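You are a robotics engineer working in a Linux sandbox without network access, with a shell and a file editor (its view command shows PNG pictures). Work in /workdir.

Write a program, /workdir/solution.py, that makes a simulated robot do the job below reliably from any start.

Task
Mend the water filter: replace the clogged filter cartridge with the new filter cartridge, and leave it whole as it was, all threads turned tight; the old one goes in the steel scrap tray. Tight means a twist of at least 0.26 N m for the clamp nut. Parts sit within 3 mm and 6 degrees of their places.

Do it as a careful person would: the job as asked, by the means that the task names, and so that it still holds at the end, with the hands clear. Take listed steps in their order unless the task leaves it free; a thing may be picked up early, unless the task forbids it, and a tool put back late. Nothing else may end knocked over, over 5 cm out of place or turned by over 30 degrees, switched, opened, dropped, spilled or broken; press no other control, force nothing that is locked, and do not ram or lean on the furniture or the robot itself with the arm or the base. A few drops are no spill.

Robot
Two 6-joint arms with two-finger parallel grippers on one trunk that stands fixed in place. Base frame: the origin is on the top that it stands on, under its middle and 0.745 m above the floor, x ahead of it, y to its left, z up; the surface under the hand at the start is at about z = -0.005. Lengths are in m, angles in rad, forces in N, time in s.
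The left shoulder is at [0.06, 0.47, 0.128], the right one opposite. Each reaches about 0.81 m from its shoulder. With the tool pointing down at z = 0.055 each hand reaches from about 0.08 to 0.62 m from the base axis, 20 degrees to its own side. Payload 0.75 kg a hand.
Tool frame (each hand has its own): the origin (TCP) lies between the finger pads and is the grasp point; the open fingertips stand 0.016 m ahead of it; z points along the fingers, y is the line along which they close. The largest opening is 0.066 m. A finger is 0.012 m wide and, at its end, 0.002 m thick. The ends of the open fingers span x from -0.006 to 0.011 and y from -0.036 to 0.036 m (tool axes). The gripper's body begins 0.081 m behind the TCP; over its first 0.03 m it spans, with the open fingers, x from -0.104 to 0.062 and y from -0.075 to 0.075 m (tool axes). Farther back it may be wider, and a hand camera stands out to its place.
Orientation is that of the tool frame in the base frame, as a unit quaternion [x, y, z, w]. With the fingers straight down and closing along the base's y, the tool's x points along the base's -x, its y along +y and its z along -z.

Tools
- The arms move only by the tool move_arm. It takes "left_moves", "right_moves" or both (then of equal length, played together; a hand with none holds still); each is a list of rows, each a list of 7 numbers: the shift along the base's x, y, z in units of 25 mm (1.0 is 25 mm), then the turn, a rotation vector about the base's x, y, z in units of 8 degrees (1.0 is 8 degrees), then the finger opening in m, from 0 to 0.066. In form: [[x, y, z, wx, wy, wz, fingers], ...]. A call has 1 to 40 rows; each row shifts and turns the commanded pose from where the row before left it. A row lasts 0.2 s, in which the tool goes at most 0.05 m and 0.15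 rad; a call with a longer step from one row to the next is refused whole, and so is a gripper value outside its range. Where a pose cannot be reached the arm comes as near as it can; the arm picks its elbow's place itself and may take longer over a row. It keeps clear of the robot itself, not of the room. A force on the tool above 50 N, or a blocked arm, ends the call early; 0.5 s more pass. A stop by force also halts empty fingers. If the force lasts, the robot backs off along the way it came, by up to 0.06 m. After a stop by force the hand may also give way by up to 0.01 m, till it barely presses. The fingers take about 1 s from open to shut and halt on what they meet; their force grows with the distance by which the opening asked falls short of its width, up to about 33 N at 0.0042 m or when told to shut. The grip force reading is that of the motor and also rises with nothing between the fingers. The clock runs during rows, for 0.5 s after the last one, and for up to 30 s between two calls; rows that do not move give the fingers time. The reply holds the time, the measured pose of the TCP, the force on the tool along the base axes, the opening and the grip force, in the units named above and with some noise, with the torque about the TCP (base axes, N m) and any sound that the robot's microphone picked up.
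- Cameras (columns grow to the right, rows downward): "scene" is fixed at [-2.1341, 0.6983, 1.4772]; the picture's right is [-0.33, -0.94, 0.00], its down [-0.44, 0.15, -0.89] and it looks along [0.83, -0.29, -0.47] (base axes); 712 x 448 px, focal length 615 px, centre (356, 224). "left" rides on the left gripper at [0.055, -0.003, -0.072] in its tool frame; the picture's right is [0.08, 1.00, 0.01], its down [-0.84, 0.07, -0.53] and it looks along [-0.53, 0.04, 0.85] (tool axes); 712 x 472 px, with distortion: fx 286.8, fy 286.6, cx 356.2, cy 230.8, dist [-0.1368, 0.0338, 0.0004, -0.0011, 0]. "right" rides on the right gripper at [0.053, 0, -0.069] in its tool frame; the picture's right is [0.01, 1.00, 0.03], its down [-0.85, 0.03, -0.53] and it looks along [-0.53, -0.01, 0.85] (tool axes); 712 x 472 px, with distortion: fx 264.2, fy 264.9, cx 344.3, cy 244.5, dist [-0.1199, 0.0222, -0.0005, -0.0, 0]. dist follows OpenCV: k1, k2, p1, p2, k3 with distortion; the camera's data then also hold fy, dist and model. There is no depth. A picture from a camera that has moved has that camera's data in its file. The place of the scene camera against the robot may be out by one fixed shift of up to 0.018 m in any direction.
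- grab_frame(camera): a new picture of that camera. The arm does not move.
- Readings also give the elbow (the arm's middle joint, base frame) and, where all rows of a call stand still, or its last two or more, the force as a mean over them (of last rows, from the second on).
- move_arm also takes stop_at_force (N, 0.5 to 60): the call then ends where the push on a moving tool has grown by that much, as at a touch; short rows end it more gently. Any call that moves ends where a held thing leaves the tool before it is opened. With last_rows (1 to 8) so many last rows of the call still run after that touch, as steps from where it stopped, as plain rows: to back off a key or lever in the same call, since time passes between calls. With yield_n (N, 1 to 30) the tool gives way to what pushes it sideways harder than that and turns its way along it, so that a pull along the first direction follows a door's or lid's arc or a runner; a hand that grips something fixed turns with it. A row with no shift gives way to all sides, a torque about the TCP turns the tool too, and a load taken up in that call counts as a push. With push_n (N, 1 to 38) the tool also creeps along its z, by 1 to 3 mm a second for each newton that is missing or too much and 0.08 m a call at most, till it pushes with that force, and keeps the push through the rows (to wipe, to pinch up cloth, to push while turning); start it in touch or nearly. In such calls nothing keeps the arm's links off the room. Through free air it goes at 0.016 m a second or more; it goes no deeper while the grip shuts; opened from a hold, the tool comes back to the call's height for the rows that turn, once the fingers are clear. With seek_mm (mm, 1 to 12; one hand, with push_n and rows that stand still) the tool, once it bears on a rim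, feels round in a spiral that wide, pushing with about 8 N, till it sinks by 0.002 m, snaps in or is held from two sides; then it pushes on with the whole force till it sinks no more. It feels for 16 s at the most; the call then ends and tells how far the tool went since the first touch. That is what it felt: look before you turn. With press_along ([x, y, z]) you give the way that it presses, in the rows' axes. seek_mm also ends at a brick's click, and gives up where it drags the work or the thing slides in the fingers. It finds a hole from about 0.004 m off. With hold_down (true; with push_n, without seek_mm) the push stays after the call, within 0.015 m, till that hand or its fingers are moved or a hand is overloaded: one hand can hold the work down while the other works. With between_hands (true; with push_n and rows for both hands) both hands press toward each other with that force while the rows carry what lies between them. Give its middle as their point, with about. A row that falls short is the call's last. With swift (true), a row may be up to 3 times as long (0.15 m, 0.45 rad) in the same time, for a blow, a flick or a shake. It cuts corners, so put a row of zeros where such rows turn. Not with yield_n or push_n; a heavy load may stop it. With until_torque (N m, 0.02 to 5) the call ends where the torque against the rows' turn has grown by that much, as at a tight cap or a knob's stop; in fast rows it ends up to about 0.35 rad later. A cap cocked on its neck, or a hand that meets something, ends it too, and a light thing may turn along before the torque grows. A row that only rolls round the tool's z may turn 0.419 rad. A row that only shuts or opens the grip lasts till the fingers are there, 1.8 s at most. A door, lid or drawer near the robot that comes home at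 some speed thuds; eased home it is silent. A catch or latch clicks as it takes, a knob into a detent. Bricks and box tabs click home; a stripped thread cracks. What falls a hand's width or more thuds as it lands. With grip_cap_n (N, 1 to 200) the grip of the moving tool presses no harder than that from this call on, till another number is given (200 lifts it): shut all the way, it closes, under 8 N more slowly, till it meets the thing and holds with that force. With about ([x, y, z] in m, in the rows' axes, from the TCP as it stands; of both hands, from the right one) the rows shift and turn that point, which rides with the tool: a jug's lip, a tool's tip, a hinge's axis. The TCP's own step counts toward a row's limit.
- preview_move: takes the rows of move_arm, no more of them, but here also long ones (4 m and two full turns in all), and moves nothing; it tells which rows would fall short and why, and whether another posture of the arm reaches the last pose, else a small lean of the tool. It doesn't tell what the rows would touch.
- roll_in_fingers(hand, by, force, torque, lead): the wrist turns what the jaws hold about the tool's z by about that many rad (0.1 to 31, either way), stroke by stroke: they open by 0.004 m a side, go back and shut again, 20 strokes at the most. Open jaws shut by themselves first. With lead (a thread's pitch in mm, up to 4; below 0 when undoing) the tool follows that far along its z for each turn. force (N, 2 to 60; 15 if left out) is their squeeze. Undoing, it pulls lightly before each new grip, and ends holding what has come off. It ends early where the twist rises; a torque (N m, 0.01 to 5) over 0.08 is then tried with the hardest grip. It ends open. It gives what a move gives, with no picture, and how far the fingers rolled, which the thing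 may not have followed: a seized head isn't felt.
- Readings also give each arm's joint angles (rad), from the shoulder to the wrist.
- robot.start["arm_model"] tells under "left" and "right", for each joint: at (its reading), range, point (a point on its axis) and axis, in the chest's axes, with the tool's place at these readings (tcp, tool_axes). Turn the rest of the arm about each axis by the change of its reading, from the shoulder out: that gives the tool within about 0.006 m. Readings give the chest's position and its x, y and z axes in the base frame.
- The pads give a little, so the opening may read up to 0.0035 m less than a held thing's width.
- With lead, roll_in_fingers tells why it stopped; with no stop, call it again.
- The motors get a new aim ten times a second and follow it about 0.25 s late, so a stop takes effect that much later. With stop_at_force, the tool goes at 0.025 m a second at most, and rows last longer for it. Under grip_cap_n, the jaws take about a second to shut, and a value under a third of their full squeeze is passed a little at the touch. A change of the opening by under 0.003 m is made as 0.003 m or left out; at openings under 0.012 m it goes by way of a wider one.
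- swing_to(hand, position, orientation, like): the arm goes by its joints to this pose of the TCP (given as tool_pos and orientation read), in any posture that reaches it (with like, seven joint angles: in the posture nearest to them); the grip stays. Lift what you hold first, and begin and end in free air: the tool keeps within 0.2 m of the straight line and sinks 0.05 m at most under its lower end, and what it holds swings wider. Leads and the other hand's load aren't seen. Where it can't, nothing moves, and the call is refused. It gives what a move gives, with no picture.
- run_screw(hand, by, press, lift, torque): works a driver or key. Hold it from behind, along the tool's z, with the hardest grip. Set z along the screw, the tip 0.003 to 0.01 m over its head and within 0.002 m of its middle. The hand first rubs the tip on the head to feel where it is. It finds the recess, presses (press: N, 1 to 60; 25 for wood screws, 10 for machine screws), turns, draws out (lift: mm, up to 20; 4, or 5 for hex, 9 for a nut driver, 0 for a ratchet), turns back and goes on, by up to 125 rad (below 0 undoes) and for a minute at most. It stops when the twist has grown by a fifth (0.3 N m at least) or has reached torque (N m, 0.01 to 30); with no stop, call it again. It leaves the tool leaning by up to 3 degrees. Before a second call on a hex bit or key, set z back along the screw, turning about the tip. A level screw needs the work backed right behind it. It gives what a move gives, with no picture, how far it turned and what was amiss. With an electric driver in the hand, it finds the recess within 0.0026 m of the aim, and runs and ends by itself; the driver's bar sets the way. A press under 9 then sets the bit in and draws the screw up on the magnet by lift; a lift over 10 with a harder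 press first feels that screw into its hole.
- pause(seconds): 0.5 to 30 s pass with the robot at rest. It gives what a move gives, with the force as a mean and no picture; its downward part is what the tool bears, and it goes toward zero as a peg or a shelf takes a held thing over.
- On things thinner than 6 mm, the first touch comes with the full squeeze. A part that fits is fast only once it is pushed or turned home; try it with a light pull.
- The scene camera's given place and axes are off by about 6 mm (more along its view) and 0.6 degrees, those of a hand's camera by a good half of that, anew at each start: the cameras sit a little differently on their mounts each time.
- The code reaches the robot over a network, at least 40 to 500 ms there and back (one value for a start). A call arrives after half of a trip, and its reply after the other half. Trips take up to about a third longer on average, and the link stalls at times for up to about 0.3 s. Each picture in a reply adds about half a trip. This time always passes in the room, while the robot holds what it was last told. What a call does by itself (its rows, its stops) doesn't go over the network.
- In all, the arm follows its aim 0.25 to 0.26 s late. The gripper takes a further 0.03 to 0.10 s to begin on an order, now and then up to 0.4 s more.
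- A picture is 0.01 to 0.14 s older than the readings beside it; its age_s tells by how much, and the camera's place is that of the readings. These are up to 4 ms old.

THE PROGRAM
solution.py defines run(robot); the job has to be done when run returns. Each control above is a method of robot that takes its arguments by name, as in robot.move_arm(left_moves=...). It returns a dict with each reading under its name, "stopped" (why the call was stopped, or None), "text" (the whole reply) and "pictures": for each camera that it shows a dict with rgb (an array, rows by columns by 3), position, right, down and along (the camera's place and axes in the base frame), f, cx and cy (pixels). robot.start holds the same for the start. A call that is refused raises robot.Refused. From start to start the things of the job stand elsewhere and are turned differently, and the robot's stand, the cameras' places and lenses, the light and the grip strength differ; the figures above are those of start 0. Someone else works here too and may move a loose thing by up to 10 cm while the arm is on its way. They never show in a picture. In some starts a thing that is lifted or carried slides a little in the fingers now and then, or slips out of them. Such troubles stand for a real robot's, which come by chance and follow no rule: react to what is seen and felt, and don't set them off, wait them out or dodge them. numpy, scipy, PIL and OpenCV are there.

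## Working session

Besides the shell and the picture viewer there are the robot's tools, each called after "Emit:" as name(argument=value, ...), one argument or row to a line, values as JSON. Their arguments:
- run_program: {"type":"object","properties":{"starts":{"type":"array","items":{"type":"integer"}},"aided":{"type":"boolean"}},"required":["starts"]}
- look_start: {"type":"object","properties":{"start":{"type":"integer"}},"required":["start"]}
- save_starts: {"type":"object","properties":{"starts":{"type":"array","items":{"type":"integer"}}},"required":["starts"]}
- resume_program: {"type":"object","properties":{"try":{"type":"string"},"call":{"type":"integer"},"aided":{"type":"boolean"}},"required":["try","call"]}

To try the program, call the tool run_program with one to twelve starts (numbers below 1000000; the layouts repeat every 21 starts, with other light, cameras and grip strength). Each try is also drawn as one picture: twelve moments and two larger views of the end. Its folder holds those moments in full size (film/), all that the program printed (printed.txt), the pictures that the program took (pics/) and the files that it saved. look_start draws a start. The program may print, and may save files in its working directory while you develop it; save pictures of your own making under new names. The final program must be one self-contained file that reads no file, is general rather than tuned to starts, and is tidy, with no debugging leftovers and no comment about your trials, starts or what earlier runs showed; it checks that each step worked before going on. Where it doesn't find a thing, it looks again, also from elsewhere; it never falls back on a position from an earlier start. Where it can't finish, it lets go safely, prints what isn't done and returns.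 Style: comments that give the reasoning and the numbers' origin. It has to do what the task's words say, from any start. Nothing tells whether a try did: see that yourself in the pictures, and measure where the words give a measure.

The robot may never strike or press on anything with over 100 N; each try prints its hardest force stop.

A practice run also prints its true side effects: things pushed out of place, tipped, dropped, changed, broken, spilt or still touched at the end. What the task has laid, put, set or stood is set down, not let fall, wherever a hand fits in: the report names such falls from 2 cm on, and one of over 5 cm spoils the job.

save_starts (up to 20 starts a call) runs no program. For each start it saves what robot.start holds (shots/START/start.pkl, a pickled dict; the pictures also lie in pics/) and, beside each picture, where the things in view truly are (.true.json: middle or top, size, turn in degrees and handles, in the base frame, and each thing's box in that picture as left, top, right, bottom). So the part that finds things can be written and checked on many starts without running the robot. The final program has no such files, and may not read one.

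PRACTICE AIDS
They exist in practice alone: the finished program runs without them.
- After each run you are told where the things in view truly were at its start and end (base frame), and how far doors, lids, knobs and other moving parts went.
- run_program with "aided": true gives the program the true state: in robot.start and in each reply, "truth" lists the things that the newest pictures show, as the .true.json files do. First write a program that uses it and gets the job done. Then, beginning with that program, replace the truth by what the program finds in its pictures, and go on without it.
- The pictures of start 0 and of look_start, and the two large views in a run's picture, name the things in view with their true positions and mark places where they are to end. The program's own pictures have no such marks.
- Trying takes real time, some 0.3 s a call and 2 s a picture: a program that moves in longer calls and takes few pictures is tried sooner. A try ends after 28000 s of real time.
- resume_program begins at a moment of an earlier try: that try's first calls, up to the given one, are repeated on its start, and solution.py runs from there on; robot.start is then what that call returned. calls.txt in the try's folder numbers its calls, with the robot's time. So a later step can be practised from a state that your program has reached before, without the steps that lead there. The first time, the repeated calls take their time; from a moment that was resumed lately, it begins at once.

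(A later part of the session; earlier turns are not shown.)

```bash
cd /workdir && ls && cat build.sh && wc -l src/*.py && cat src/10_geom.py src/20_shapes.py src/30_view.py
```

```text
V.pkl
V2.pkl
V3.pkl
__pycache__
ba.pkl
ba.py
build.sh
drops.py
dv.py
ed.py
ev.sh
exp1.py
exp2.py
exp3.py
expc.py
fit0.py
fit1.py
fit2.py
fit3.py
fitf.py
hm.py
lib0.py
mont.py
mv.py
only_survey.py
pg.py
pics
runs
shots
sl.py
sol_old.py
solution.py
src
src_008
src_009
src_012
src_old
start0
summ.py
sv.py
t1.py
t10.py
t11.py
t12.py
t13.py
t2.py
t3.py
t4.py
t5.py
t6.py
t7.py
t8.py
t9.py
tm.py
v
#!/bin/bash
# usage: build.sh [job file(s)]
cd /workdir; cat src/[1-5]*.py ${@:-src/[6-8]*.py} src/90_dev.py > solution.py; python3 -m py_compile solution.py
  100 src/10_geom.py
  152 src/20_shapes.py
  192 src/30_view.py
  243 src/40_arm.py
  128 src/50_survey.py
  151 src/55_things.py
  123 src/58_table.py
  641 src/70_job.py
   28 src/90_dev.py
 1758 total
import collections
import contextlib
import functools
import itertools

import cv2
import numpy as np
from scipy.spatial.transform import Rotation
import pickle, time, traceback  #DEV
cv2.setNumThreads(1); np.set_printoptions(suppress=True, precision=4, linewidth=200)  #DEV
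DEV = dict(log=[], views=[], truth=None, t=0, calls=0, state={})  #DEV
def log(*a): DEV['log'].append('[%d %.0fs v%d] ' % (DEV['calls'], DEV['t'], len(DEV['views']) - 1) + ' '.join(str(x) for x in a))  #DEV
def mm(v): return (np.asarray(v) * 1000).round(1)  #DEV

MM = 0.001
DEG = np.pi / 180
DOWN = np.array([0.0, 0.0, -1.0])
inv = np.linalg.inv
norm = np.linalg.norm


class Mishap(Exception):
    """A step did not work; it is worth looking afresh and trying it again."""


class OutOfReach(Mishap):
    """A hand did not get to where it was sent."""


class Trouble(Exception):
    """The job cannot go on."""


# ----------------------------------------------------------------- geometry

def rotation(vector):
    return cv2.Rodrigues(np.array(vector, float))[0]


def rotation_vector(matrix):
    return Rotation.from_matrix(matrix).as_rotvec()


def frame(position=(0, 0, 0), turn=(0, 0, 0), scale=1.0):
    """A 4x4 frame from a place, a rotation vector and a scale (one, or one per axis)."""
    result = np.eye(4)
    result[:3, :3] = rotation(turn) * scale
    result[:3, 3] = position
    return result


def carry(pose, points):
    return np.asarray(points) @ pose[:3, :3].T + pose[:3, 3]


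def gap(to, start):
    """Shift and turn (base axes) that lead from one pose to another."""
    return np.r_[to[:3, 3] - start[:3, 3], rotation_vector(to[:3, :3] @ start[:3, :3].T)]


def stepped(pose, step):
    """The pose after a shift and, if given, a turn about its own origin (base axes)."""
    result = pose.copy()
    result[:3, 3] += step[:3]
    if len(step) > 3:
        result[:3, :3] = rotation(step[3:]) @ pose[:3, :3]
    return result


def unit(vectors):
    return vectors / (norm(vectors, axis=-1, keepdims=True) + 1e-12)


def wrapped(angle):
    return (angle + np.pi) % (2 * np.pi) - np.pi


def tool_pose(position, yaw, pitch=0.0):
    """Fingers down. The camera looks toward the heading yaw; pitch raises its gaze."""
    return frame(position, (0, 0, yaw)) @ frame(turn=(0, np.pi - pitch, 0))


def heading(pose):
    return np.arctan2(-pose[0, 1], pose[1, 1])


def above(pose, height):
    return stepped(pose, (0, 0, height))


def tilt(pose):
    """The angle between a frame's z and the upright."""
    return np.arctan2(norm(pose[:2, 2]), pose[2, 2])


def grid(xs, ys, z):
    x, y = np.meshgrid(xs, ys, indexing='ij')
    return np.stack([x, y, np.full_like(x, z)], -1)


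# ------------------------------------------------------------------- shapes

class Drum:
    """A cylinder round z, given in mm. `shows` names its edges that are clear in a picture: t and f
    the outline of its top and foot, s that of its sides, r the whole rim of an end that is in view."""

    def __init__(self, radius, foot, top, shows='tfs', at=(0, 0), solid=True):
        self.radius, self.foot, self.top = radius * MM, foot * MM, top * MM
        self.at, self.shows, self.solid = np.r_[at, 0] * MM, shows, solid
        angles = np.linspace(0, 2 * np.pi, int(16 + 2 * radius), endpoint=False)
        self.out = np.c_[np.cos(angles), np.sin(angles), 0 * angles]
        self.rims = [np.c_[self.at + self.out * self.radius + (0, 0, z), np.cross((0, 0, 1), self.out)]
                     for z in (self.foot, self.top)]
        self.corners = np.vstack(self.rims)[:, :3]

    def outline(self, eye):
        """Rows of point and direction of the edges seen from the eye."""
        eye = eye - self.at
        near = self.out @ eye > self.radius
        rows = [rim[((near != in_view) & (letter in self.shows)) | (in_view and 'r' in self.shows)]
                for rim, letter, in_view in zip(self.rims, 'ft', (eye[2] < self.foot, eye[2] > self.top))]
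        distance = norm(eye[:2])
        if 's' in self.shows and distance > 1.5 * self.radius:
            rise = np.outer(np.arange(self.foot + 2 * MM, self.top - MM, 3 * MM), (0, 0, 1, 0, 0, 0))
            for side in (-1, 1):
                angle = np.arctan2(eye[1], eye[0]) + side * np.arccos(self.radius / distance)
                x, y = self.at[:2] + self.radius * np.array([np.cos(angle), np.sin(angle)])
                rows.append(rise + (x, y, 0, 0, 0, 1))
        return np.vstack(rows)

    def hides(self, points, eye, margin):
        """Which points have this drum between them and the eye."""
        ray = eye - points + 1e-9
        ends = (np.array([[self.foot + 0.2 * MM], [self.top - 0.2 * MM]]) - points[:, 2]) / ray[:, 2]
        first, last = np.maximum(ends.min(0), 0), np.minimum(ends.max(0), 1)
        start, ray = (points - self.at)[:, :2], ray[:, :2]
        nearest = np.clip(-(start * ray).sum(1) / (ray * ray).sum(1), first, last)
        return (last > first) & (norm(start + nearest[:, None] * ray, axis=1) < self.radius + margin)


class Block:
    """A box with rounded edges, given in mm. Its foot lies in shadow and is not used."""
    solid = False

    def __init__(self, low, high, rounding):
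        self.rounding = rounding * MM
        self.ends = {-1: np.array(low) * MM + self.rounding, 1: np.array(high) * MM - self.rounding}
        self.corners = np.array(np.meshgrid(*zip(low, high))).reshape(3, -1).T * MM

    def outline(self, eye):
        rows = []
        for axis, along in enumerate(np.eye(3)):
            i, j = (axis + 1) % 3, (axis + 2) % 3
            steps = np.arange(self.ends[-1][axis] + 2 * MM, self.ends[1][axis] - 2 * MM, 4 * MM)
            for si, sj in ((-1, -1), (-1, 1), (1, -1), (1, 1)):
                corner, out = np.zeros(3), np.zeros(3)
                corner[[i, j]], out[[i, j]] = (self.ends[si][i], self.ends[sj][j]), (si, sj)
                facing = (eye - corner) * out > 0
                if facing[i] != facing[j] and out[2] >= 0:
                    side = unit(np.cross(along, eye - corner))
                    points = corner + side * np.sign(side @ out) * self.rounding + np.outer(steps, along)
                    rows.append(np.c_[points, np.tile(along, (len(steps), 1))])
        return np.vstack(rows)


class Rim:
    """The straight stretches of an open box's rim, given in mm."""
    solid = False

    def __init__(self, length, width, height):
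        top = np.array([(1, 1, 2), (-1, 1, 2), (-1, -1, 2), (1, -1, 2)]) * (length, width, height) * MM / 2
        self.corners = np.vstack([top, top * (1, 1, 0)])
        self.rows = np.array([np.r_[corner + share * side, unit(side)]
                              for corner, side in zip(top, np.roll(top, 1, axis=0) - top)
                              for share in np.linspace(0.15, 0.85, 16)])

    def outline(self, eye):
        return self.rows


class Shape:
    """A rigid thing made of such pieces."""

    def __init__(self, *pieces):
        self.pieces = pieces

    def outline(self, eye):
        rows = []
        for piece in self.pieces:
            edges = piece.outline(eye)
            rows.append(edges[~self.hides(edges[:, :3], eye, 0.3 * MM, piece)])
        return np.vstack(rows)

    def hides(self, points, eye, margin, but=None):
        hidden = np.zeros(len(points), bool)
        for piece in self.pieces:
            if piece.solid and piece is not but and len(points):
                hidden |= piece.hides(points, eye, margin)
        return hidden


class Fingers:
    """The straight outline edges of both fingers in the tool frame: tip, back and outer front.
    The figures (mm; y counts from the pad) were measured in the hand cameras' pictures."""
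    EDGES = (((0, -0.1, 15.9), (6.8, -0.1, 15.9), 12),
             ((-2.2, 0.1, 14.2), (-21.8, 5.6, -40), 25),
             ((8.55, 2.43, 14.7), (16.6, 19.6, -25), 25))
    HULL = ((-2, 0, 16), (8.5, 0, 16), (8.5, 2, 16), (-29, 8, -60), (17, 20, -25), (17, 4, -25),
            (30, 6, -42), (30, 28, -42), (32, 7, -62), (32, 30, -62))

    def __init__(self, opening):
        self.opening = opening

    def placed(self, points, side):
        return (np.array(points) * MM + (0, self.opening / 2, 0)) * (1, side, 1)

    def outline(self, eye):
        rows = []
        for side in (-1, 1):
            for start, end, count in self.EDGES:
                start, end = self.placed((start, end), side)
                rows.append(np.c_[np.linspace(start, end, count), np.tile(unit(end - start), (count, 1))])
        return np.vstack(rows)


def bore(radius, foot, top):
    return Drum(radius, foot, top, 'r', solid=False)


# The filter's shapes at their middle size, measured in hand camera pictures. All of them
# share one scale, which is fitted anew each time. The housing's frame lies on its top face,
# on the axis of the tie rod; a loose thing's frame lies in the middle of its foot.
HOUSING_HEIGHT = 46 * MM
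ROD_LENGTH = 102 * MM
HOUSING = Shape(Block((-60, -55, -46), (140, 55, 0), 4),
                Drum(17.6, 0, 12, 't', (95.3, -21.9)),        # gauge
                Drum(8.2, 0, 7.4, 't', (80, 32)),             # blue and red hose fittings
                Drum(8.2, 0, 7.4, 't', (115.2, 32)),
                Drum(5, 7.4, 24, '', (80, 32)),
                Drum(5, 7.4, 24, '', (115.2, 32)),
                Drum(34.5, 0, 6, 'r', solid=False),           # ring round the bowl's foot
                Drum(4, 0, 101, ''))                          # tie rod
WHOLE = Shape(*HOUSING.pieces, Drum(30, 3, 76, ''), Drum(14, 77, 90), Drum(18.3, 99, 111), bore(4.2, 91, 111))
CARTRIDGE = Shape(Drum(22, 0, 5, 'rtf'), Drum(21.3, 5, 50, 's'), Drum(22, 50, 55, 'rtf'), bore(4.5, 0, 55))
BAFFLE = Shape(Drum(21, 0, 5, 'tf'), Drum(12, 5, 16, 'rts'), bore(4.5, 0, 16))
BOWL = Shape(Drum(29, 0, 77, 'rtfs', solid=False), Drum(29, 72, 77, 'f', solid=False), bore(4.5, 72, 77),
             Drum(28.5, 0, 77, ''))
COLLAR = Shape(Drum(14, 0, 13), bore(4.5, 0, 13))
NUT = Shape(Drum(11, 0, 8, 'fs'), Drum(18.3, 8, 20), bore(4.2, 0, 20))
TRAY = Shape(Rim(131, 110, 30))                               # each of its sides may be 7 % off


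# ------------------------------------------------------------------- seeing

class View:
    """One picture of a hand camera, with the arm's readings at that moment."""

    def __init__(self, arm, picture):
        self.arm, self.reading, self.joints, self.opening = arm, arm.reading, arm.joints, arm.opening
        self.rgb = cv2.GaussianBlur(np.array(picture['rgb'], np.uint8), (0, 0), 0.6)
        self.focal = np.array([picture['f'], picture.get('fy', picture['f'])])
        self.centre = np.array([picture['cx'], picture['cy']]) - 0.5    # array indices name pixel middles
        self.distortion = picture.get('dist', np.zeros(5))
        self.told = self.told_pose(picture)
        self.jacobian = arm.kinematics(self.joints)[1]
        self.covers = []            # (shape, its pose in the camera frame) of things that hide others
        self.block_fingers()

    @staticmethod
    def told_pose(picture):
        axes = np.c_[picture['right'], picture['down'], picture['along']]
        return frame(picture['position'], rotation_vector(axes))

    def tool(self, errors=None):
        """The true pose of the tool. The camera's data give the reading with more digits."""
        return self.arm.corrected(self.told @ inv(self.arm.told_mount), self.jacobian, errors)

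    def camera(self, errors=None):
        return self.tool(errors) @ self.arm.mount(errors)

    def pixels(self, points):
        """Where points of the camera frame are in the picture; far outside, if it can't show them."""
        depth = np.maximum(points[..., 2], 1e-4)
        x, y = np.clip(points[..., 0] / depth, -3, 3), np.clip(points[..., 1] / depth, -3, 3)
        k1, k2, p1, p2, k3 = self.distortion
        r = x * x + y * y
        gain = np.where(r < 3.5, 1 + r * (k1 + r * (k2 + r * k3)), 2)
        bent = np.stack([x * gain + 2 * p1 * x * y + p2 * (r + 2 * x * x),
                         y * gain + 2 * p2 * x * y + p1 * (r + 2 * y * y)], -1)
        return bent * self.focal + self.centre

    def block_fingers(self):
        self.mount = self.arm.mount()
        self.blocked = np.zeros(self.rgb.shape[:2], np.uint8)
        for side in (-1, 1):
            hull = Fingers(self.opening).placed(Fingers.HULL, side)
            points = carry(inv(self.mount), np.linspace(hull[:, None], hull[None], 9).reshape(-1, 3))
            points = points[norm(points[:, :2], axis=1) < 1.85 * points[:, 2]]
            cv2.fillConvexPoly(self.blocked, cv2.convexHull(self.pixels(points).astype(np.int32)), 1)
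        self.blocked = cv2.dilate(self.blocked, np.ones((9, 9), np.uint8))

    def inside(self, pixels):
        height, width = self.blocked.shape
        return np.all((pixels > 3) & (pixels < (width - 4, height - 4)), axis=-1)

    def shows(self, pixels):
        inside = self.inside(pixels)
        column, row = np.moveaxis(np.where(inside[..., None], pixels, 0).astype(int), -1, 0)
        return inside & (self.blocked[row, column] == 0)

    def project(self, points):
        """The pixels of points in the base frame."""
        return self.pixels(carry(inv(self.camera()), points))

    def colours(self, pixels):
        return cv2.remap(self.rgb, pixels.astype(np.float32), None, cv2.INTER_LINEAR,
                         borderMode=cv2.BORDER_REPLICATE).astype(np.float32)

    def looks(self):
        """For each pixel two figures of tint and one of brightness, and how fast its colour changes."""
        soft = np.log(cv2.GaussianBlur(self.rgb.astype(np.float32), (0, 0), 1.4) + 8)
        slope = np.hypot(cv2.Sobel(soft, -1, 1, 0), cv2.Sobel(soft, -1, 0, 1)).max(2) / 8
        return np.dstack([-np.diff(soft, axis=2), soft.mean(2)]), slope

    def bare(self):
        """A mask of the large, smooth patches with the table's tint, in light or shadow."""
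        (looks, slope), usual = self.looks(), self.arm.table_looks
        depth = looks[..., :2] @ usual[:2] / (usual[:2] @ usual[:2])     # sheen pales it, shadow deepens it
        hue = looks[..., :2] @ unit(usual[1::-1] * (1, -1))
        alike = (np.abs(hue) < 0.09) & (np.abs(depth - 1.05) < 0.55) & (looks[..., 2] < usual[2] + 0.6)
        mask = cv2.erode((alike & (slope < 0.05) & (self.blocked == 0)).astype(np.uint8), np.ones((3, 3)))
        _, labels, statistics, _ = cv2.connectedComponentsWithStats(mask, connectivity=4)
        return mask * (statistics[:, cv2.CC_STAT_AREA] > 1500)[labels]

    def sees_table_through(self, points):
        return cv2.remap(self.bare, self.project(points).astype(np.float32), None, cv2.INTER_NEAREST) > 0

    def outline(self, shape, pose):
        """The visible edge points of a shape (pose: in the camera frame), their pixels and normals."""
        rows = shape.outline(inv(pose)[:3, 3])
        points = carry(pose, rows[:, :3])
        pixels = self.pixels(points)
        along = unit(self.pixels(carry(pose, rows[:, :3] + 1e-4 * rows[:, 3:])) - pixels)
        # The camera looks out from between the pads' planes, so the fingers hide nothing in there.
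        between = np.abs(carry(self.mount, points)[:, 1]) < self.opening / 2 + 3 * MM
        seen = np.where(between | isinstance(shape, Fingers), self.inside(pixels), self.shows(pixels))
        for cover, place in self.covers:
            if cover is not shape:
                back = inv(place)
                seen &= ~cover.hides(carry(back, points), back[:3, 3], 1.5 * MM)
        return rows[seen, :3], pixels[seen], along[seen, ::-1] * (-1, 1)

    def edges(self, pixels, normals, reach):
        """For each point, how far along its normal the clearest edge lies, and its strength."""
        steps = np.arange(-reach - 1, reach + 1.1, 0.5)
        lines = pixels[:, None] + steps[:, None] * normals[:, None]
        beside = normals[:, None, ::-1] * (-1, 1)
        profile = sum(self.colours(lines + k * beside) for k in (-1, 0, 1)) / 3
        slope = norm(profile[:, 2:] - profile[:, :-2], axis=2)
        before, here, after, steps = slope[:, :-2], slope[:, 1:-1], slope[:, 2:], steps[2:-2]
        peaks = here * ((here >= before) & (here >= after))
        best = np.arange(len(pixels)), np.argmax(peaks * np.exp(-0.5 * (steps / reach) ** 2), axis=1)
        bend = np.minimum(before[best] - 2 * here[best] + after[best], -1e-6)
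        return steps[best[1]] + 0.25 * np.clip((before[best] - after[best]) / bend, -1, 1), peaks[best]

    def edge_maps(self, border):
        """For eight directions: how much of an edge with that normal lies at or beside each pixel."""
        soft = cv2.GaussianBlur(self.rgb.astype(np.float32), (0, 0), 0.8)
        dx, dy = cv2.Sobel(soft, -1, 1, 0, scale=1 / 8), cv2.Sobel(soft, -1, 0, 1, scale=1 / 8)
        xx, xy, yy = (dx * dx).sum(2), (dx * dy).sum(2), (dy * dy).sum(2)
        maps = []
        for angle in np.arange(8) * np.pi / 8:
            c, s = float(np.cos(angle)), float(np.sin(angle))
            across = np.abs(c * c * xx + 2 * c * s * xy + s * s * yy)
            edge = np.clip((np.sqrt(across) - 1.5 * np.sqrt(np.abs(xx + yy - across))) / 8, 0, 1)
            edge = cv2.GaussianBlur(cv2.dilate(edge, np.ones((3, 3))), (0, 0), 1.2)
            edge[self.blocked > 0] = 0.2        # what is hidden speaks neither for nor against
            maps.append(np.pad(edge, border, constant_values=0.2))
        return maps

    def slide(self, shape, guesses, reach):
        """Slide the outline of each guessed pose (base frame) over the picture, by up to reach pixels.
        Gives, best first: the score (0 to 1), the guess, and the guess swung round the camera to
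        where it matched."""
        maps, camera, found = self.edge_maps(reach), self.camera(), []
        back = inv(camera)
        for guess in guesses:
            points, pixels, normals = self.outline(shape, back @ guess)
            if len(points) < 30:
                continue
            kinds = np.round(np.arctan2(normals[:, 1], normals[:, 0]) * 8 / np.pi).astype(int) % 8
            score = sum(maps[kind][row:row + 2 * reach + 1, column:column + 2 * reach + 1]
                        for (column, row), kind in zip(np.round(pixels).astype(int), kinds)) / len(points)
            shift = np.array(np.unravel_index(score.argmax(), score.shape))[::-1] - reach
            found.append((score.max(), guess, carry(back @ guess, points).mean(0), shift))
        for score, guess, middle, shift in sorted(found, key=lambda entry: -entry[0]):
            swing = np.cross(unit(middle), self.ray(self.pixels(middle) + shift))
            yield score, guess, camera @ frame(turn=swing) @ back @ guess

    def ray(self, pixel):
        point = np.r_[(pixel - self.centre) / self.focal, 1]
        for _ in range(8):
            point[:2] += (pixel - self.pixels(point)) / self.focal
        return unit(point)


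Fit = collections.namedtuple('Fit', 'values support count')


def fit(sightings, poses, start, spread, reaches=(6, 4, 3, 2), prior=None, guesses=None):
    """Adjust some values till the shapes' outlines lie on the pictures' edges.

    sightings: pairs of view and shape. poses(values): each shape's pose in its camera frame.
    The values are drawn toward `prior` as far as `spread` says. Edges are sought within each
    of the reaches (pixels) in turn, at first round the `guesses` if there are any.
    Support is, for each sighting, the share of its outline that found an edge."""
    values, spread = np.array(start, float), np.array(spread, float)
    prior = values.copy() if prior is None else prior
    for reach in reaches:
        matches = []
        for (view, shape), pose in zip(sightings, guesses or poses(values)):
            points, pixels, normals = view.outline(shape, pose)
            shift, strength = view.edges(pixels, normals, reach) if len(points) else np.zeros((2, 0))
            matches.append((view, points, pixels + shift[:, None] * normals, normals, strength > 3))
        found = np.concatenate([match[4] for match in matches])

        def misses(trial):
            return np.concatenate([((view.pixels(carry(pose, points)) - edge) * normals).sum(1)
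                                   for (view, points, edge, normals, _), pose in zip(matches, poses(trial))])

        # Gauss-Newton. Edges far from the outline belong to something else and count little.
        for tolerance in (50, 10, 3) if guesses else (reach / 3, reach / 4):
            miss = misses(values)
            slopes = np.array([misses(values + step) - miss for step in np.diag(spread * 1e-3)]) * 1e3
            weighted = slopes * found / (1 + (miss / tolerance) ** 2)
            values -= spread * np.linalg.solve(weighted @ slopes.T + np.eye(len(values)),
                                               weighted @ miss + (values - prior) / spread)
        guesses = None
    counts = [len(match[1]) for match in matches]
    hits = np.split(found & (np.abs(misses(values)) < 1), np.cumsum(counts)[:-1])
    return Fit(values, np.array([hit.sum() / max(len(hit), 1) for hit in hits]), np.array(counts))
```

```bash
cd /workdir && cat src/40_arm.py src/50_survey.py
```

```text
# --------------------------------------------------------------------- arms

OPEN = 0.066
TIPS = 0.016        # from the TCP to the fingertips
STIFFNESS = 2000    # N/m, measured by pressing on the table
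TOUCH = 3.5         # N; five times the noise of a force reading


class Arm:
    """One arm. All poses that go in and out are true ones: readings with the fitted errors added."""
    JOINTS = [0, 1, 3, 4, 5, 6]                 # the third of the seven readings is no joint
    # What may be wrong, and by about how much: the six joints' zeros (rad), their sag (rad for
    # each m of lever), and the camera's place (m) and turn (rad) on its bracket.
    ERROR_SPREAD = np.r_[0.015, 0.015, 0.015, 0.04, 0.04, 0.04, 0.01, 0.01, 0.01, 0.01,
                         0.002, 0.002, 0.004, 0.005, 0.005, 0.005]

    def __init__(self, robot, side):
        self.robot, self.side = robot, side
        self.sign = 1 if side == 'left' else -1
        model = robot.start['arm_model'][side]
        self.chest = frame(robot.start['chest position'])
        self.zero, self.limits, self.points, self.axes = (
            np.array(model[key])[self.JOINTS] for key in ('at', 'range', 'point', 'axis'))
        self.tool_at_zero = frame(model['tcp'], rotation_vector(np.transpose(model['tool_axes'])))
        self.shoulder = carry(self.chest, self.points[1])
        self.wrist = carry(inv(self.tool_at_zero), self.points[4])
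        self.length = norm(self.points[2] - self.points[1]) + norm(self.points[4] - self.points[2])
        self.errors = np.zeros(len(self.ERROR_SPREAD))
        self.note(robot.start)
        self.command, self.fingers = self.reading, OPEN
        self.drags = collections.deque([2.0], 9)    # the joints' friction (N) in the last free descents
        self.told_mount = inv(self.reading) @ View.told_pose(robot.start['pictures'][side])
        self.table_looks = None
        self.part = self.held = None            # what the fingers hold, and its pose in the tool frame

    def note(self, reply):
        side = self.side
        self.reply = reply
        self.reading = frame(reply[side + '_tool_pos'], Rotation.from_quat(reply[side + '_orientation']).as_rotvec())
        self.joints = np.array(reply[side + '_joint angles'])[self.JOINTS]
        self.opening = reply[side + '_opening']
        self.force = np.array(reply[side + '_ft_force'])
        self.twist = -self.reading[:3, 2] @ reply[side + '_wrist_torque']

    def kinematics(self, joints):
        """The tool's pose, its Jacobian and a point on each joint's axis."""
        pose, axes, points = self.chest, [], []
        for axis, point, angle in zip(self.axes, self.points, joints - self.zero):
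            axes.append(pose[:3, :3] @ axis)
            points.append(carry(pose, point))
            turn = frame(turn=axis * angle)
            turn[:3, 3] = point - turn[:3, :3] @ point
            pose = pose @ turn
        pose = pose @ self.tool_at_zero
        return pose, np.c_[np.cross(axes, pose[:3, 3] - points), axes].T, np.array(points)

    def corrected(self, reading, jacobian, errors=None):
        errors = self.errors if errors is None else errors
        # The Jacobian's third row is the lever with which weight at the tool turns each joint.
        angles = errors[:6] - np.r_[0, errors[6:10], 0] * jacobian[2]
        pose = reading
        for column, angle in zip(jacobian.T[::-1], angles[::-1]):
            pivot = reading[:3, 3] + np.cross(column[3:], column[:3])
            turn = frame(turn=column[3:] * angle)
            turn[:3, 3] = pivot - turn[:3, :3] @ pivot
            pose = turn @ pose
        return pose

    def mount(self, errors=None):
        """The camera's pose in the tool frame."""
        errors = self.errors if errors is None else errors
        return self.told_mount @ frame(errors[10:13], errors[13:16])

    @property
    def pose(self):
        return self.corrected(self.reading, self.kinematics(self.joints)[1])

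    @property
    def slant(self):
        """How far the held part's top is turned from the palm toward the camera's side."""
        return np.arctan2(self.held[0, 2], -self.held[2, 2])

    def bearing(self, pose):
        away = pose[:2, 3] - self.shoulder[:2]
        return np.arctan2(away[1], away[0])

    def wrist_turn(self, pose):
        return wrapped(heading(pose) - self.bearing(pose))

    def overreach(self, pose):
        """How much farther out a pose lies than the arm reaches with its elbow still 30 degrees bent."""
        away = carry(pose, self.wrist) - self.shoulder
        return norm(away[:2]) - np.sqrt(max((self.length * np.cos(15 * DEG)) ** 2 - away[2] ** 2, 0))

    def within_reach(self, pose):
        return stepped(pose, np.r_[unit(self.shoulder[:2] - pose[:2, 3]) * max(self.overreach(pose), 0), 0])

    def posture(self, pose):
        """The joint readings at which the tool truly has this pose, or nearly so at a joint's end."""
        joints = np.array([-self.sign * self.bearing(pose), 0.2, 1.5, 0, 1.4, self.sign * self.wrist_turn(pose)])
        for _ in range(40):
            reading, jacobian, _ = self.kinematics(joints)
            miss = gap(pose, self.corrected(reading, jacobian))
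            joints[5] = wrapped(joints[5])
            allowed = np.clip(joints, self.limits[:, 0] + 0.03, self.limits[:, 1] - 0.03)
            if norm(miss) < 1e-4 and norm(joints - allowed) < 0.2:
                return allowed
            step = np.linalg.solve(jacobian.T @ jacobian + 1e-5 * np.eye(6), jacobian.T @ miss)
            joints = joints + step / max(1, 2 * np.abs(step).max())
        raise OutOfReach('the %s hand cannot reach %s' % (self.side, pose[:3, 3].round(3)))

    def way(self, poses, pace=0.03):
        """Poses a row apart along straight lines, turning the way round that the wrist's range allows."""
        way = poses[:1]
        for start, end in zip(poses, poses[1:]):
            spin = self.bearing(end) + self.wrist_turn(end) - self.bearing(start) - self.wrist_turn(start)
            rest = gap(stepped(end, (0, 0, 0, 0, 0, -spin)), start)
            count = int(max(norm(rest[:3]) / pace, (abs(spin) + norm(rest[3:])) / 0.14)) + 1
            way += [stepped(stepped(start, rest * t), (0, 0, 0, 0, 0, spin * t))
                    for t in np.arange(1, count + 1) / count]
        return way

    def look(self):
        view = View(self, self.robot.grab_frame(camera=self.side)['pictures'][self.side])
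        if self.part:
            view.covers.append((self.part.shape, inv(self.mount()) @ self.held @ self.part.size))
        keep(view)  #DEV
        return view

    def send(self, steps, **options):
        """Play shifts and turns (m, rad) as rows, keeping track of the commanded pose."""
        rows = [[*(step[:3] / 0.025), *(step[3:] / (8 * DEG)), self.fingers] for step in steps]
        reply = self.robot.move_arm(**{self.side + '_moves': np.array(rows).tolist()}, **options)
        self.note(reply)
        for step in steps:
            self.command = stepped(self.command, step)
        DEV['state'].setdefault('moves', []).append((self.side, DEV['calls'], self.command, self.reading, self.joints, self.force, self.opening, self.twist))  #DEV
        if reply['stopped']:
            log('  STOPPED', self.side, reply['stopped'], mm(self.lag[:3]), self.force)  #DEV
            self.command = self.reading         # the robot, too, goes on from where it got to
        if self.part and ('left the tool' in str(reply['stopped']) or self.opening < 4 * MM):
            part, self.part = self.part, None
            part.pose, part.sure = self.pose @ self.held, False
            raise Mishap('the %s slipped out of the fingers' % part.name)
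        return reply['stopped']

    @property
    def lag(self):
        return gap(self.command, self.reading)

    def shift(self, step, pace=0.01):
        """Move by a shift and turn in even rows of at most pace m."""
        step = np.r_[step, np.zeros(6 - len(step))]
        count = min(int(max(norm(step[:3]) / pace, norm(step[3:]) / 0.13)) + 1, 39)
        before = self.reading[2, 3]
        stopped = self.send([step / count] * count + [np.zeros(6)])
        if stopped:
            raise Mishap('the %s hand was stopped: %s' % (self.side, stopped))
        if self.reading[2, 3] - before < min(0.8 * step[2], -1.5 * MM):
            self.drags.append(self.force[2])

    def go(self, *poses):
        """Go through these poses in free air."""
        self.follow(self.way([self.command] + [self.kinematics(self.posture(pose))[0] for pose in poses]))

    def swing(self, pose):
        """Go to a pose in free air with all joints turning evenly, which suits large leans."""
        postures = np.linspace(self.joints, self.posture(pose), 38)
        self.follow([self.command] + [self.kinematics(joints)[0] for joints in postures])

    def follow(self, way):
        steps = [gap(b, a) for a, b in zip(way, way[1:])] + [np.zeros(6)] * 2
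        for first in range(0, len(steps), 40):
            stopped = self.send(steps[first:first + 40])
            if stopped:
                raise Mishap('the %s hand was stopped: %s' % (self.side, stopped))
        if norm(self.lag[:3]) > 0.03 or norm(self.lag[3:]) > 6 * DEG:       # more than friction explains
            log('  SHORT', self.side, mm(self.lag[:3]), self.lag[3:] / DEG, self.force)  #DEV
            self.command = self.reading
            raise OutOfReach('the %s hand fell short of its aim' % self.side)

    def trim(self, pose, within=0.6 * MM, height=1.5 * MM, tries=14):
        """The joints stick, so nudge the command by what is missing till the readings agree."""
        for _ in range(tries):
            miss = gap(pose, self.pose)
            if norm(miss[:2]) < within and abs(miss[2]) < height and norm(miss[3:5]) < within / 0.06:
                break
            miss[2] *= abs(miss[2]) > height
            self.shift(np.clip(0.7 * miss, -0.02, 0.02))
        miss = gap(pose, self.pose); log('  trim', _, mm(miss[:3]), (miss[3:] / DEG).round(1), 'lag', mm(self.lag[:3]))  #DEV

    def pressed(self, way=DOWN):
        """The force (N) with which something stands against the tool."""
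        return -self.force @ way - np.median(self.drags)

    def sink(self, pose, stride=8 * MM, way=DOWN, touch=TOUCH):
        """Go on to a pose in steps, the first ones short, or till a touch. Gives the distance that is left."""
        for count in range(70):
            miss, pressed = gap(pose, self.pose), self.pressed(way)
            left = miss[:3] @ way
            if left < 0.7 * MM or pressed > touch:
                break
            ahead = min(left + 0.5 * MM, 2 * MM if count < 4 or pressed > touch / 2 else stride)
            self.shift(0.5 * miss + np.r_[(ahead - 0.5 * left) * way, 0, 0, 0], 4 * MM)
        log('  sink', count, mm(miss[:3]), (miss[3:] / DEG).round(1), 'lag', mm(self.lag[:3]), 'pressed %.1f' % pressed, self.force)  #DEV
        return left

    def ease(self, force):
        """Rise by enough to press no harder than this."""
        if self.pressed() > force + 1:
            self.shift((0, 0, (self.pressed() - force) / STIFFNESS))

    def stir(self, radius, lean):
        """Circle twice round the present command, leaning so that the fingers point outward, and come back."""
        angles = np.linspace(0, 4 * np.pi, 21)
        x, y = np.array([np.cos(angles), np.sin(angles)]) * np.minimum(1, np.minimum(angles, 4 * np.pi - angles) / np.pi)
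        self.send(list(np.diff(np.c_[radius * x, radius * y, 0 * x, lean * y, -lean * x, 0 * x], axis=0)))

    def release(self):
        """Stop pressing first, or the hand would dive when the fingers open."""
        self.part = None
        self.ease(-1)
        self.grip(self.opening + 0.02)

    def grip(self, opening, **options):
        self.fingers = float(np.clip(opening, 0, OPEN))
        self.send([np.zeros(6)] * 2, **options)

    def seize(self, part, width):
        """Shut the fingers on a part; they set it square and in the middle. The pads give by up to 4 mm."""
        self.grip(0)
        log('  grip', part.name, mm(self.opening - width))  #DEV
        if not -6 * MM < self.opening - width < 3 * MM:
            raise Mishap('the fingers missed the %s' % part.name)
        seen = inv(self.pose) @ part.pose
        self.part, self.held = part, frame(seen[:3, 3] * (1, 0, 1), (0, np.arctan2(seen[0, 2], seen[2, 2]), 0))

    def roll(self, angle, pace=0.4, **options):
        """Turn the last joint alone; counterclockwise seen from above."""
        count = int(abs(angle) / pace) + 1
        return self.send([np.r_[0, 0, 0, -self.command[:3, 2] * angle / count]] * count + [np.zeros(6)], **options)


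# ------------------------------------------------------- the filter's housing

class Housing:
    """The filter's housing is bolted down, so it also serves to calibrate the arms."""

    def __init__(self, values):
        self.values = np.array(values, float)        # x, y, z, yaw, scale
        self.sightings = []                          # view, shape, its place in the housing's frame

    @staticmethod
    def placed(values):
        return frame(values[:3], (0, 0, values[3]), values[4])

    @property
    def pose(self):
        return self.placed(self.values)

    @property
    def scale(self):
        return self.values[4]

    @property
    def table(self):
        return self.values[2] - HOUSING_HEIGHT * self.scale

    def match(self, view, reach):
        """The whole filter's pose in the camera frame, when the camera's place is only roughly known."""
        guesses = [self.placed(self.values + (0, 0, lift, turn * DEG, 0))
                   for turn in range(-9, 10, 3) for lift in (-0.015, 0, 0.015)]
        pose = inv(view.camera()) @ next(view.slide(WHOLE, guesses, reach), [self.pose])[-1]
        result = fit([(view, WHOLE)], lambda v: [pose @ frame(v[:3], v[3:])], np.zeros(6),
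                     [0.02] * 3 + [0.08] * 3, (8, 6, 4, 3, 2))
        good = result.support[0] if result.count[0] > 150 else 0
        return good, pose @ frame(result.values[:3], result.values[3:])

    @classmethod
    def find(cls, views):
        """Try each blue patch of about the housing's size, either way round."""
        cell = 2 * MM
        xs, ys = np.arange(-0.05, 0.55, cell), np.arange(-0.5, 0.5, cell)
        best = 0.6, None
        for view in views:
            pixels = view.project(grid(xs, ys, HOUSING_HEIGHT))
            red, green, blue = np.moveaxis(cv2.blur(view.colours(pixels), (3, 3)), -1, 0)
            patch = (view.shows(pixels) & (np.maximum(blue, green) > 1.15 * red + 2)).astype(np.uint8)
            patch = cv2.morphologyEx(patch, cv2.MORPH_OPEN, np.ones((3, 3)))
            for contour in cv2.findContours(patch, cv2.RETR_EXTERNAL, cv2.CHAIN_APPROX_SIMPLE)[0]:
                corners = cv2.boxPoints(cv2.minAreaRect(contour))[:, ::-1] * cell + (xs[0], ys[0])
                short, long = sorted((corners[1] - corners[0], corners[2] - corners[1]), key=norm)
                if not (0.16 < norm(long) < 0.27 and 0.08 < norm(short) < 0.16):
                    continue
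                for way in (unit(long), -unit(long)):
                    # The rod stands 40 mm from the middle of the top.
                    guess = cls([*(corners.mean(0) - 0.04 * way), HOUSING_HEIGHT, np.arctan2(way[1], way[0]), 1])
                    support, pose = guess.match(view, 30)
                    log('housing guess', guess.values, support)  #DEV
                    if support > best[0]:
                        pose = view.camera() @ pose
                        best = support, cls([*pose[:3, 3], np.arctan2(pose[1, 0], pose[0, 0]), 1])
            if best[0] > 0.8:
                break
        if best[1] is None:
            return None
        # The round parts match either way round, so let all pictures vote on which end has the gauge.
        return max((best[1], cls(best[1].values + (0, 0, 0, np.pi, 0))),
                   key=lambda housing: sum(housing.match(view, 50)[0] for view in views))

    def add_views(self, views):
        """Calibrate with those pictures that show the filter whole."""
        matches = [(view, *self.match(view, 50)) for view in views]
        log('match', np.round([m[1] for m in matches], 2))  #DEV
        matches = [(view, pose) for view, support, pose in matches if support > 0.7]
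        self.sightings += [(view, WHOLE, np.eye(4)) for view, _ in matches]
        self.calibrate([pose for _, pose in matches])

    def calibrate(self, newest=()):
        """Fit the housing's place and size and the arms' errors to all sightings at once; `newest` are
        the poses at which the last of them matched. The fingers' outlines hold each camera's seat."""
        views = list(dict.fromkeys(view for view, _, _ in self.sightings))
        arms = list(dict.fromkeys(view.arm for view in views))
        hands = [view for arm in arms for view in [v for v in views if v.arm is arm][:4]]

        def poses(values):
            errors = dict(zip(arms, np.split(values[5:], len(arms))))
            seen = {view: inv(view.camera(errors[view.arm])) @ self.placed(values) for view in views}
            return ([inv(view.arm.mount(errors[view.arm])) for view in hands]
                    + [seen[view] @ place for view, _, place in self.sightings])

        start = np.concatenate([self.values] + [arm.errors for arm in arms])
        guesses = poses(start)[:-len(newest)] + newest if newest else None
        result = fit([(view, Fingers(view.opening)) for view in hands] + [entry[:2] for entry in self.sightings],
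                     poses, start, np.r_[0.05, 0.05, 0.05, 0.2, 0.1, np.tile(Arm.ERROR_SPREAD, len(arms))],
                     (3, 3, 2, 2), np.r_[self.values, 0 * start[5:]], guesses)
        self.values = result.values[:5]
        for arm, errors in zip(arms, np.split(result.values[5:], len(arms))):
            arm.errors = errors
            log('cal', arm.side, (errors[:10] / DEG).round(2), mm(errors[10:13]), (errors[13:] / DEG).round(2))  #DEV
        log('housing', self.values, result.support[len(hands):].round(2))  #DEV


def find_mount(arm, views):
    """Fit the camera's seat on the hand to the fingers' outlines."""
    def poses(values):
        return [inv(arm.mount(np.r_[arm.errors[:10], values]))] * len(views)

    sightings = [(view, Fingers(view.opening)) for view in views]
    result = fit(sightings, poses, arm.errors[10:], Arm.ERROR_SPREAD[10:], (25, 18, 12, 8, 5, 3, 2))
    arm.errors[10:] = result.values
    log('mount', arm.side, mm(result.values[:3]), (result.values[3:] / DEG).round(2), result.support.round(2))  #DEV
    for view in views:
        view.block_fingers()


def find_table_looks(arm, views):
    """The table has the commonest tint that a camera sees in front of the robot, greys apart."""
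    samples = []
    for view in views:
        pixels = view.project(grid(np.arange(0.05, 0.45, 0.01), np.arange(-0.35, 0.35, 0.01), 0))
        column, row = pixels[view.shows(pixels)].astype(int).T
        samples.append(view.looks()[0][row, column])
    samples = np.vstack(samples)
    depth = norm(samples[:, :2], axis=1)
    usual = np.median(samples[depth > np.median(depth)], axis=0)
    for _ in range(3):
        usual = np.median(samples[norm((samples - usual)[:, :2], axis=1) < 0.15], axis=0)
    arm.table_looks = usual
```

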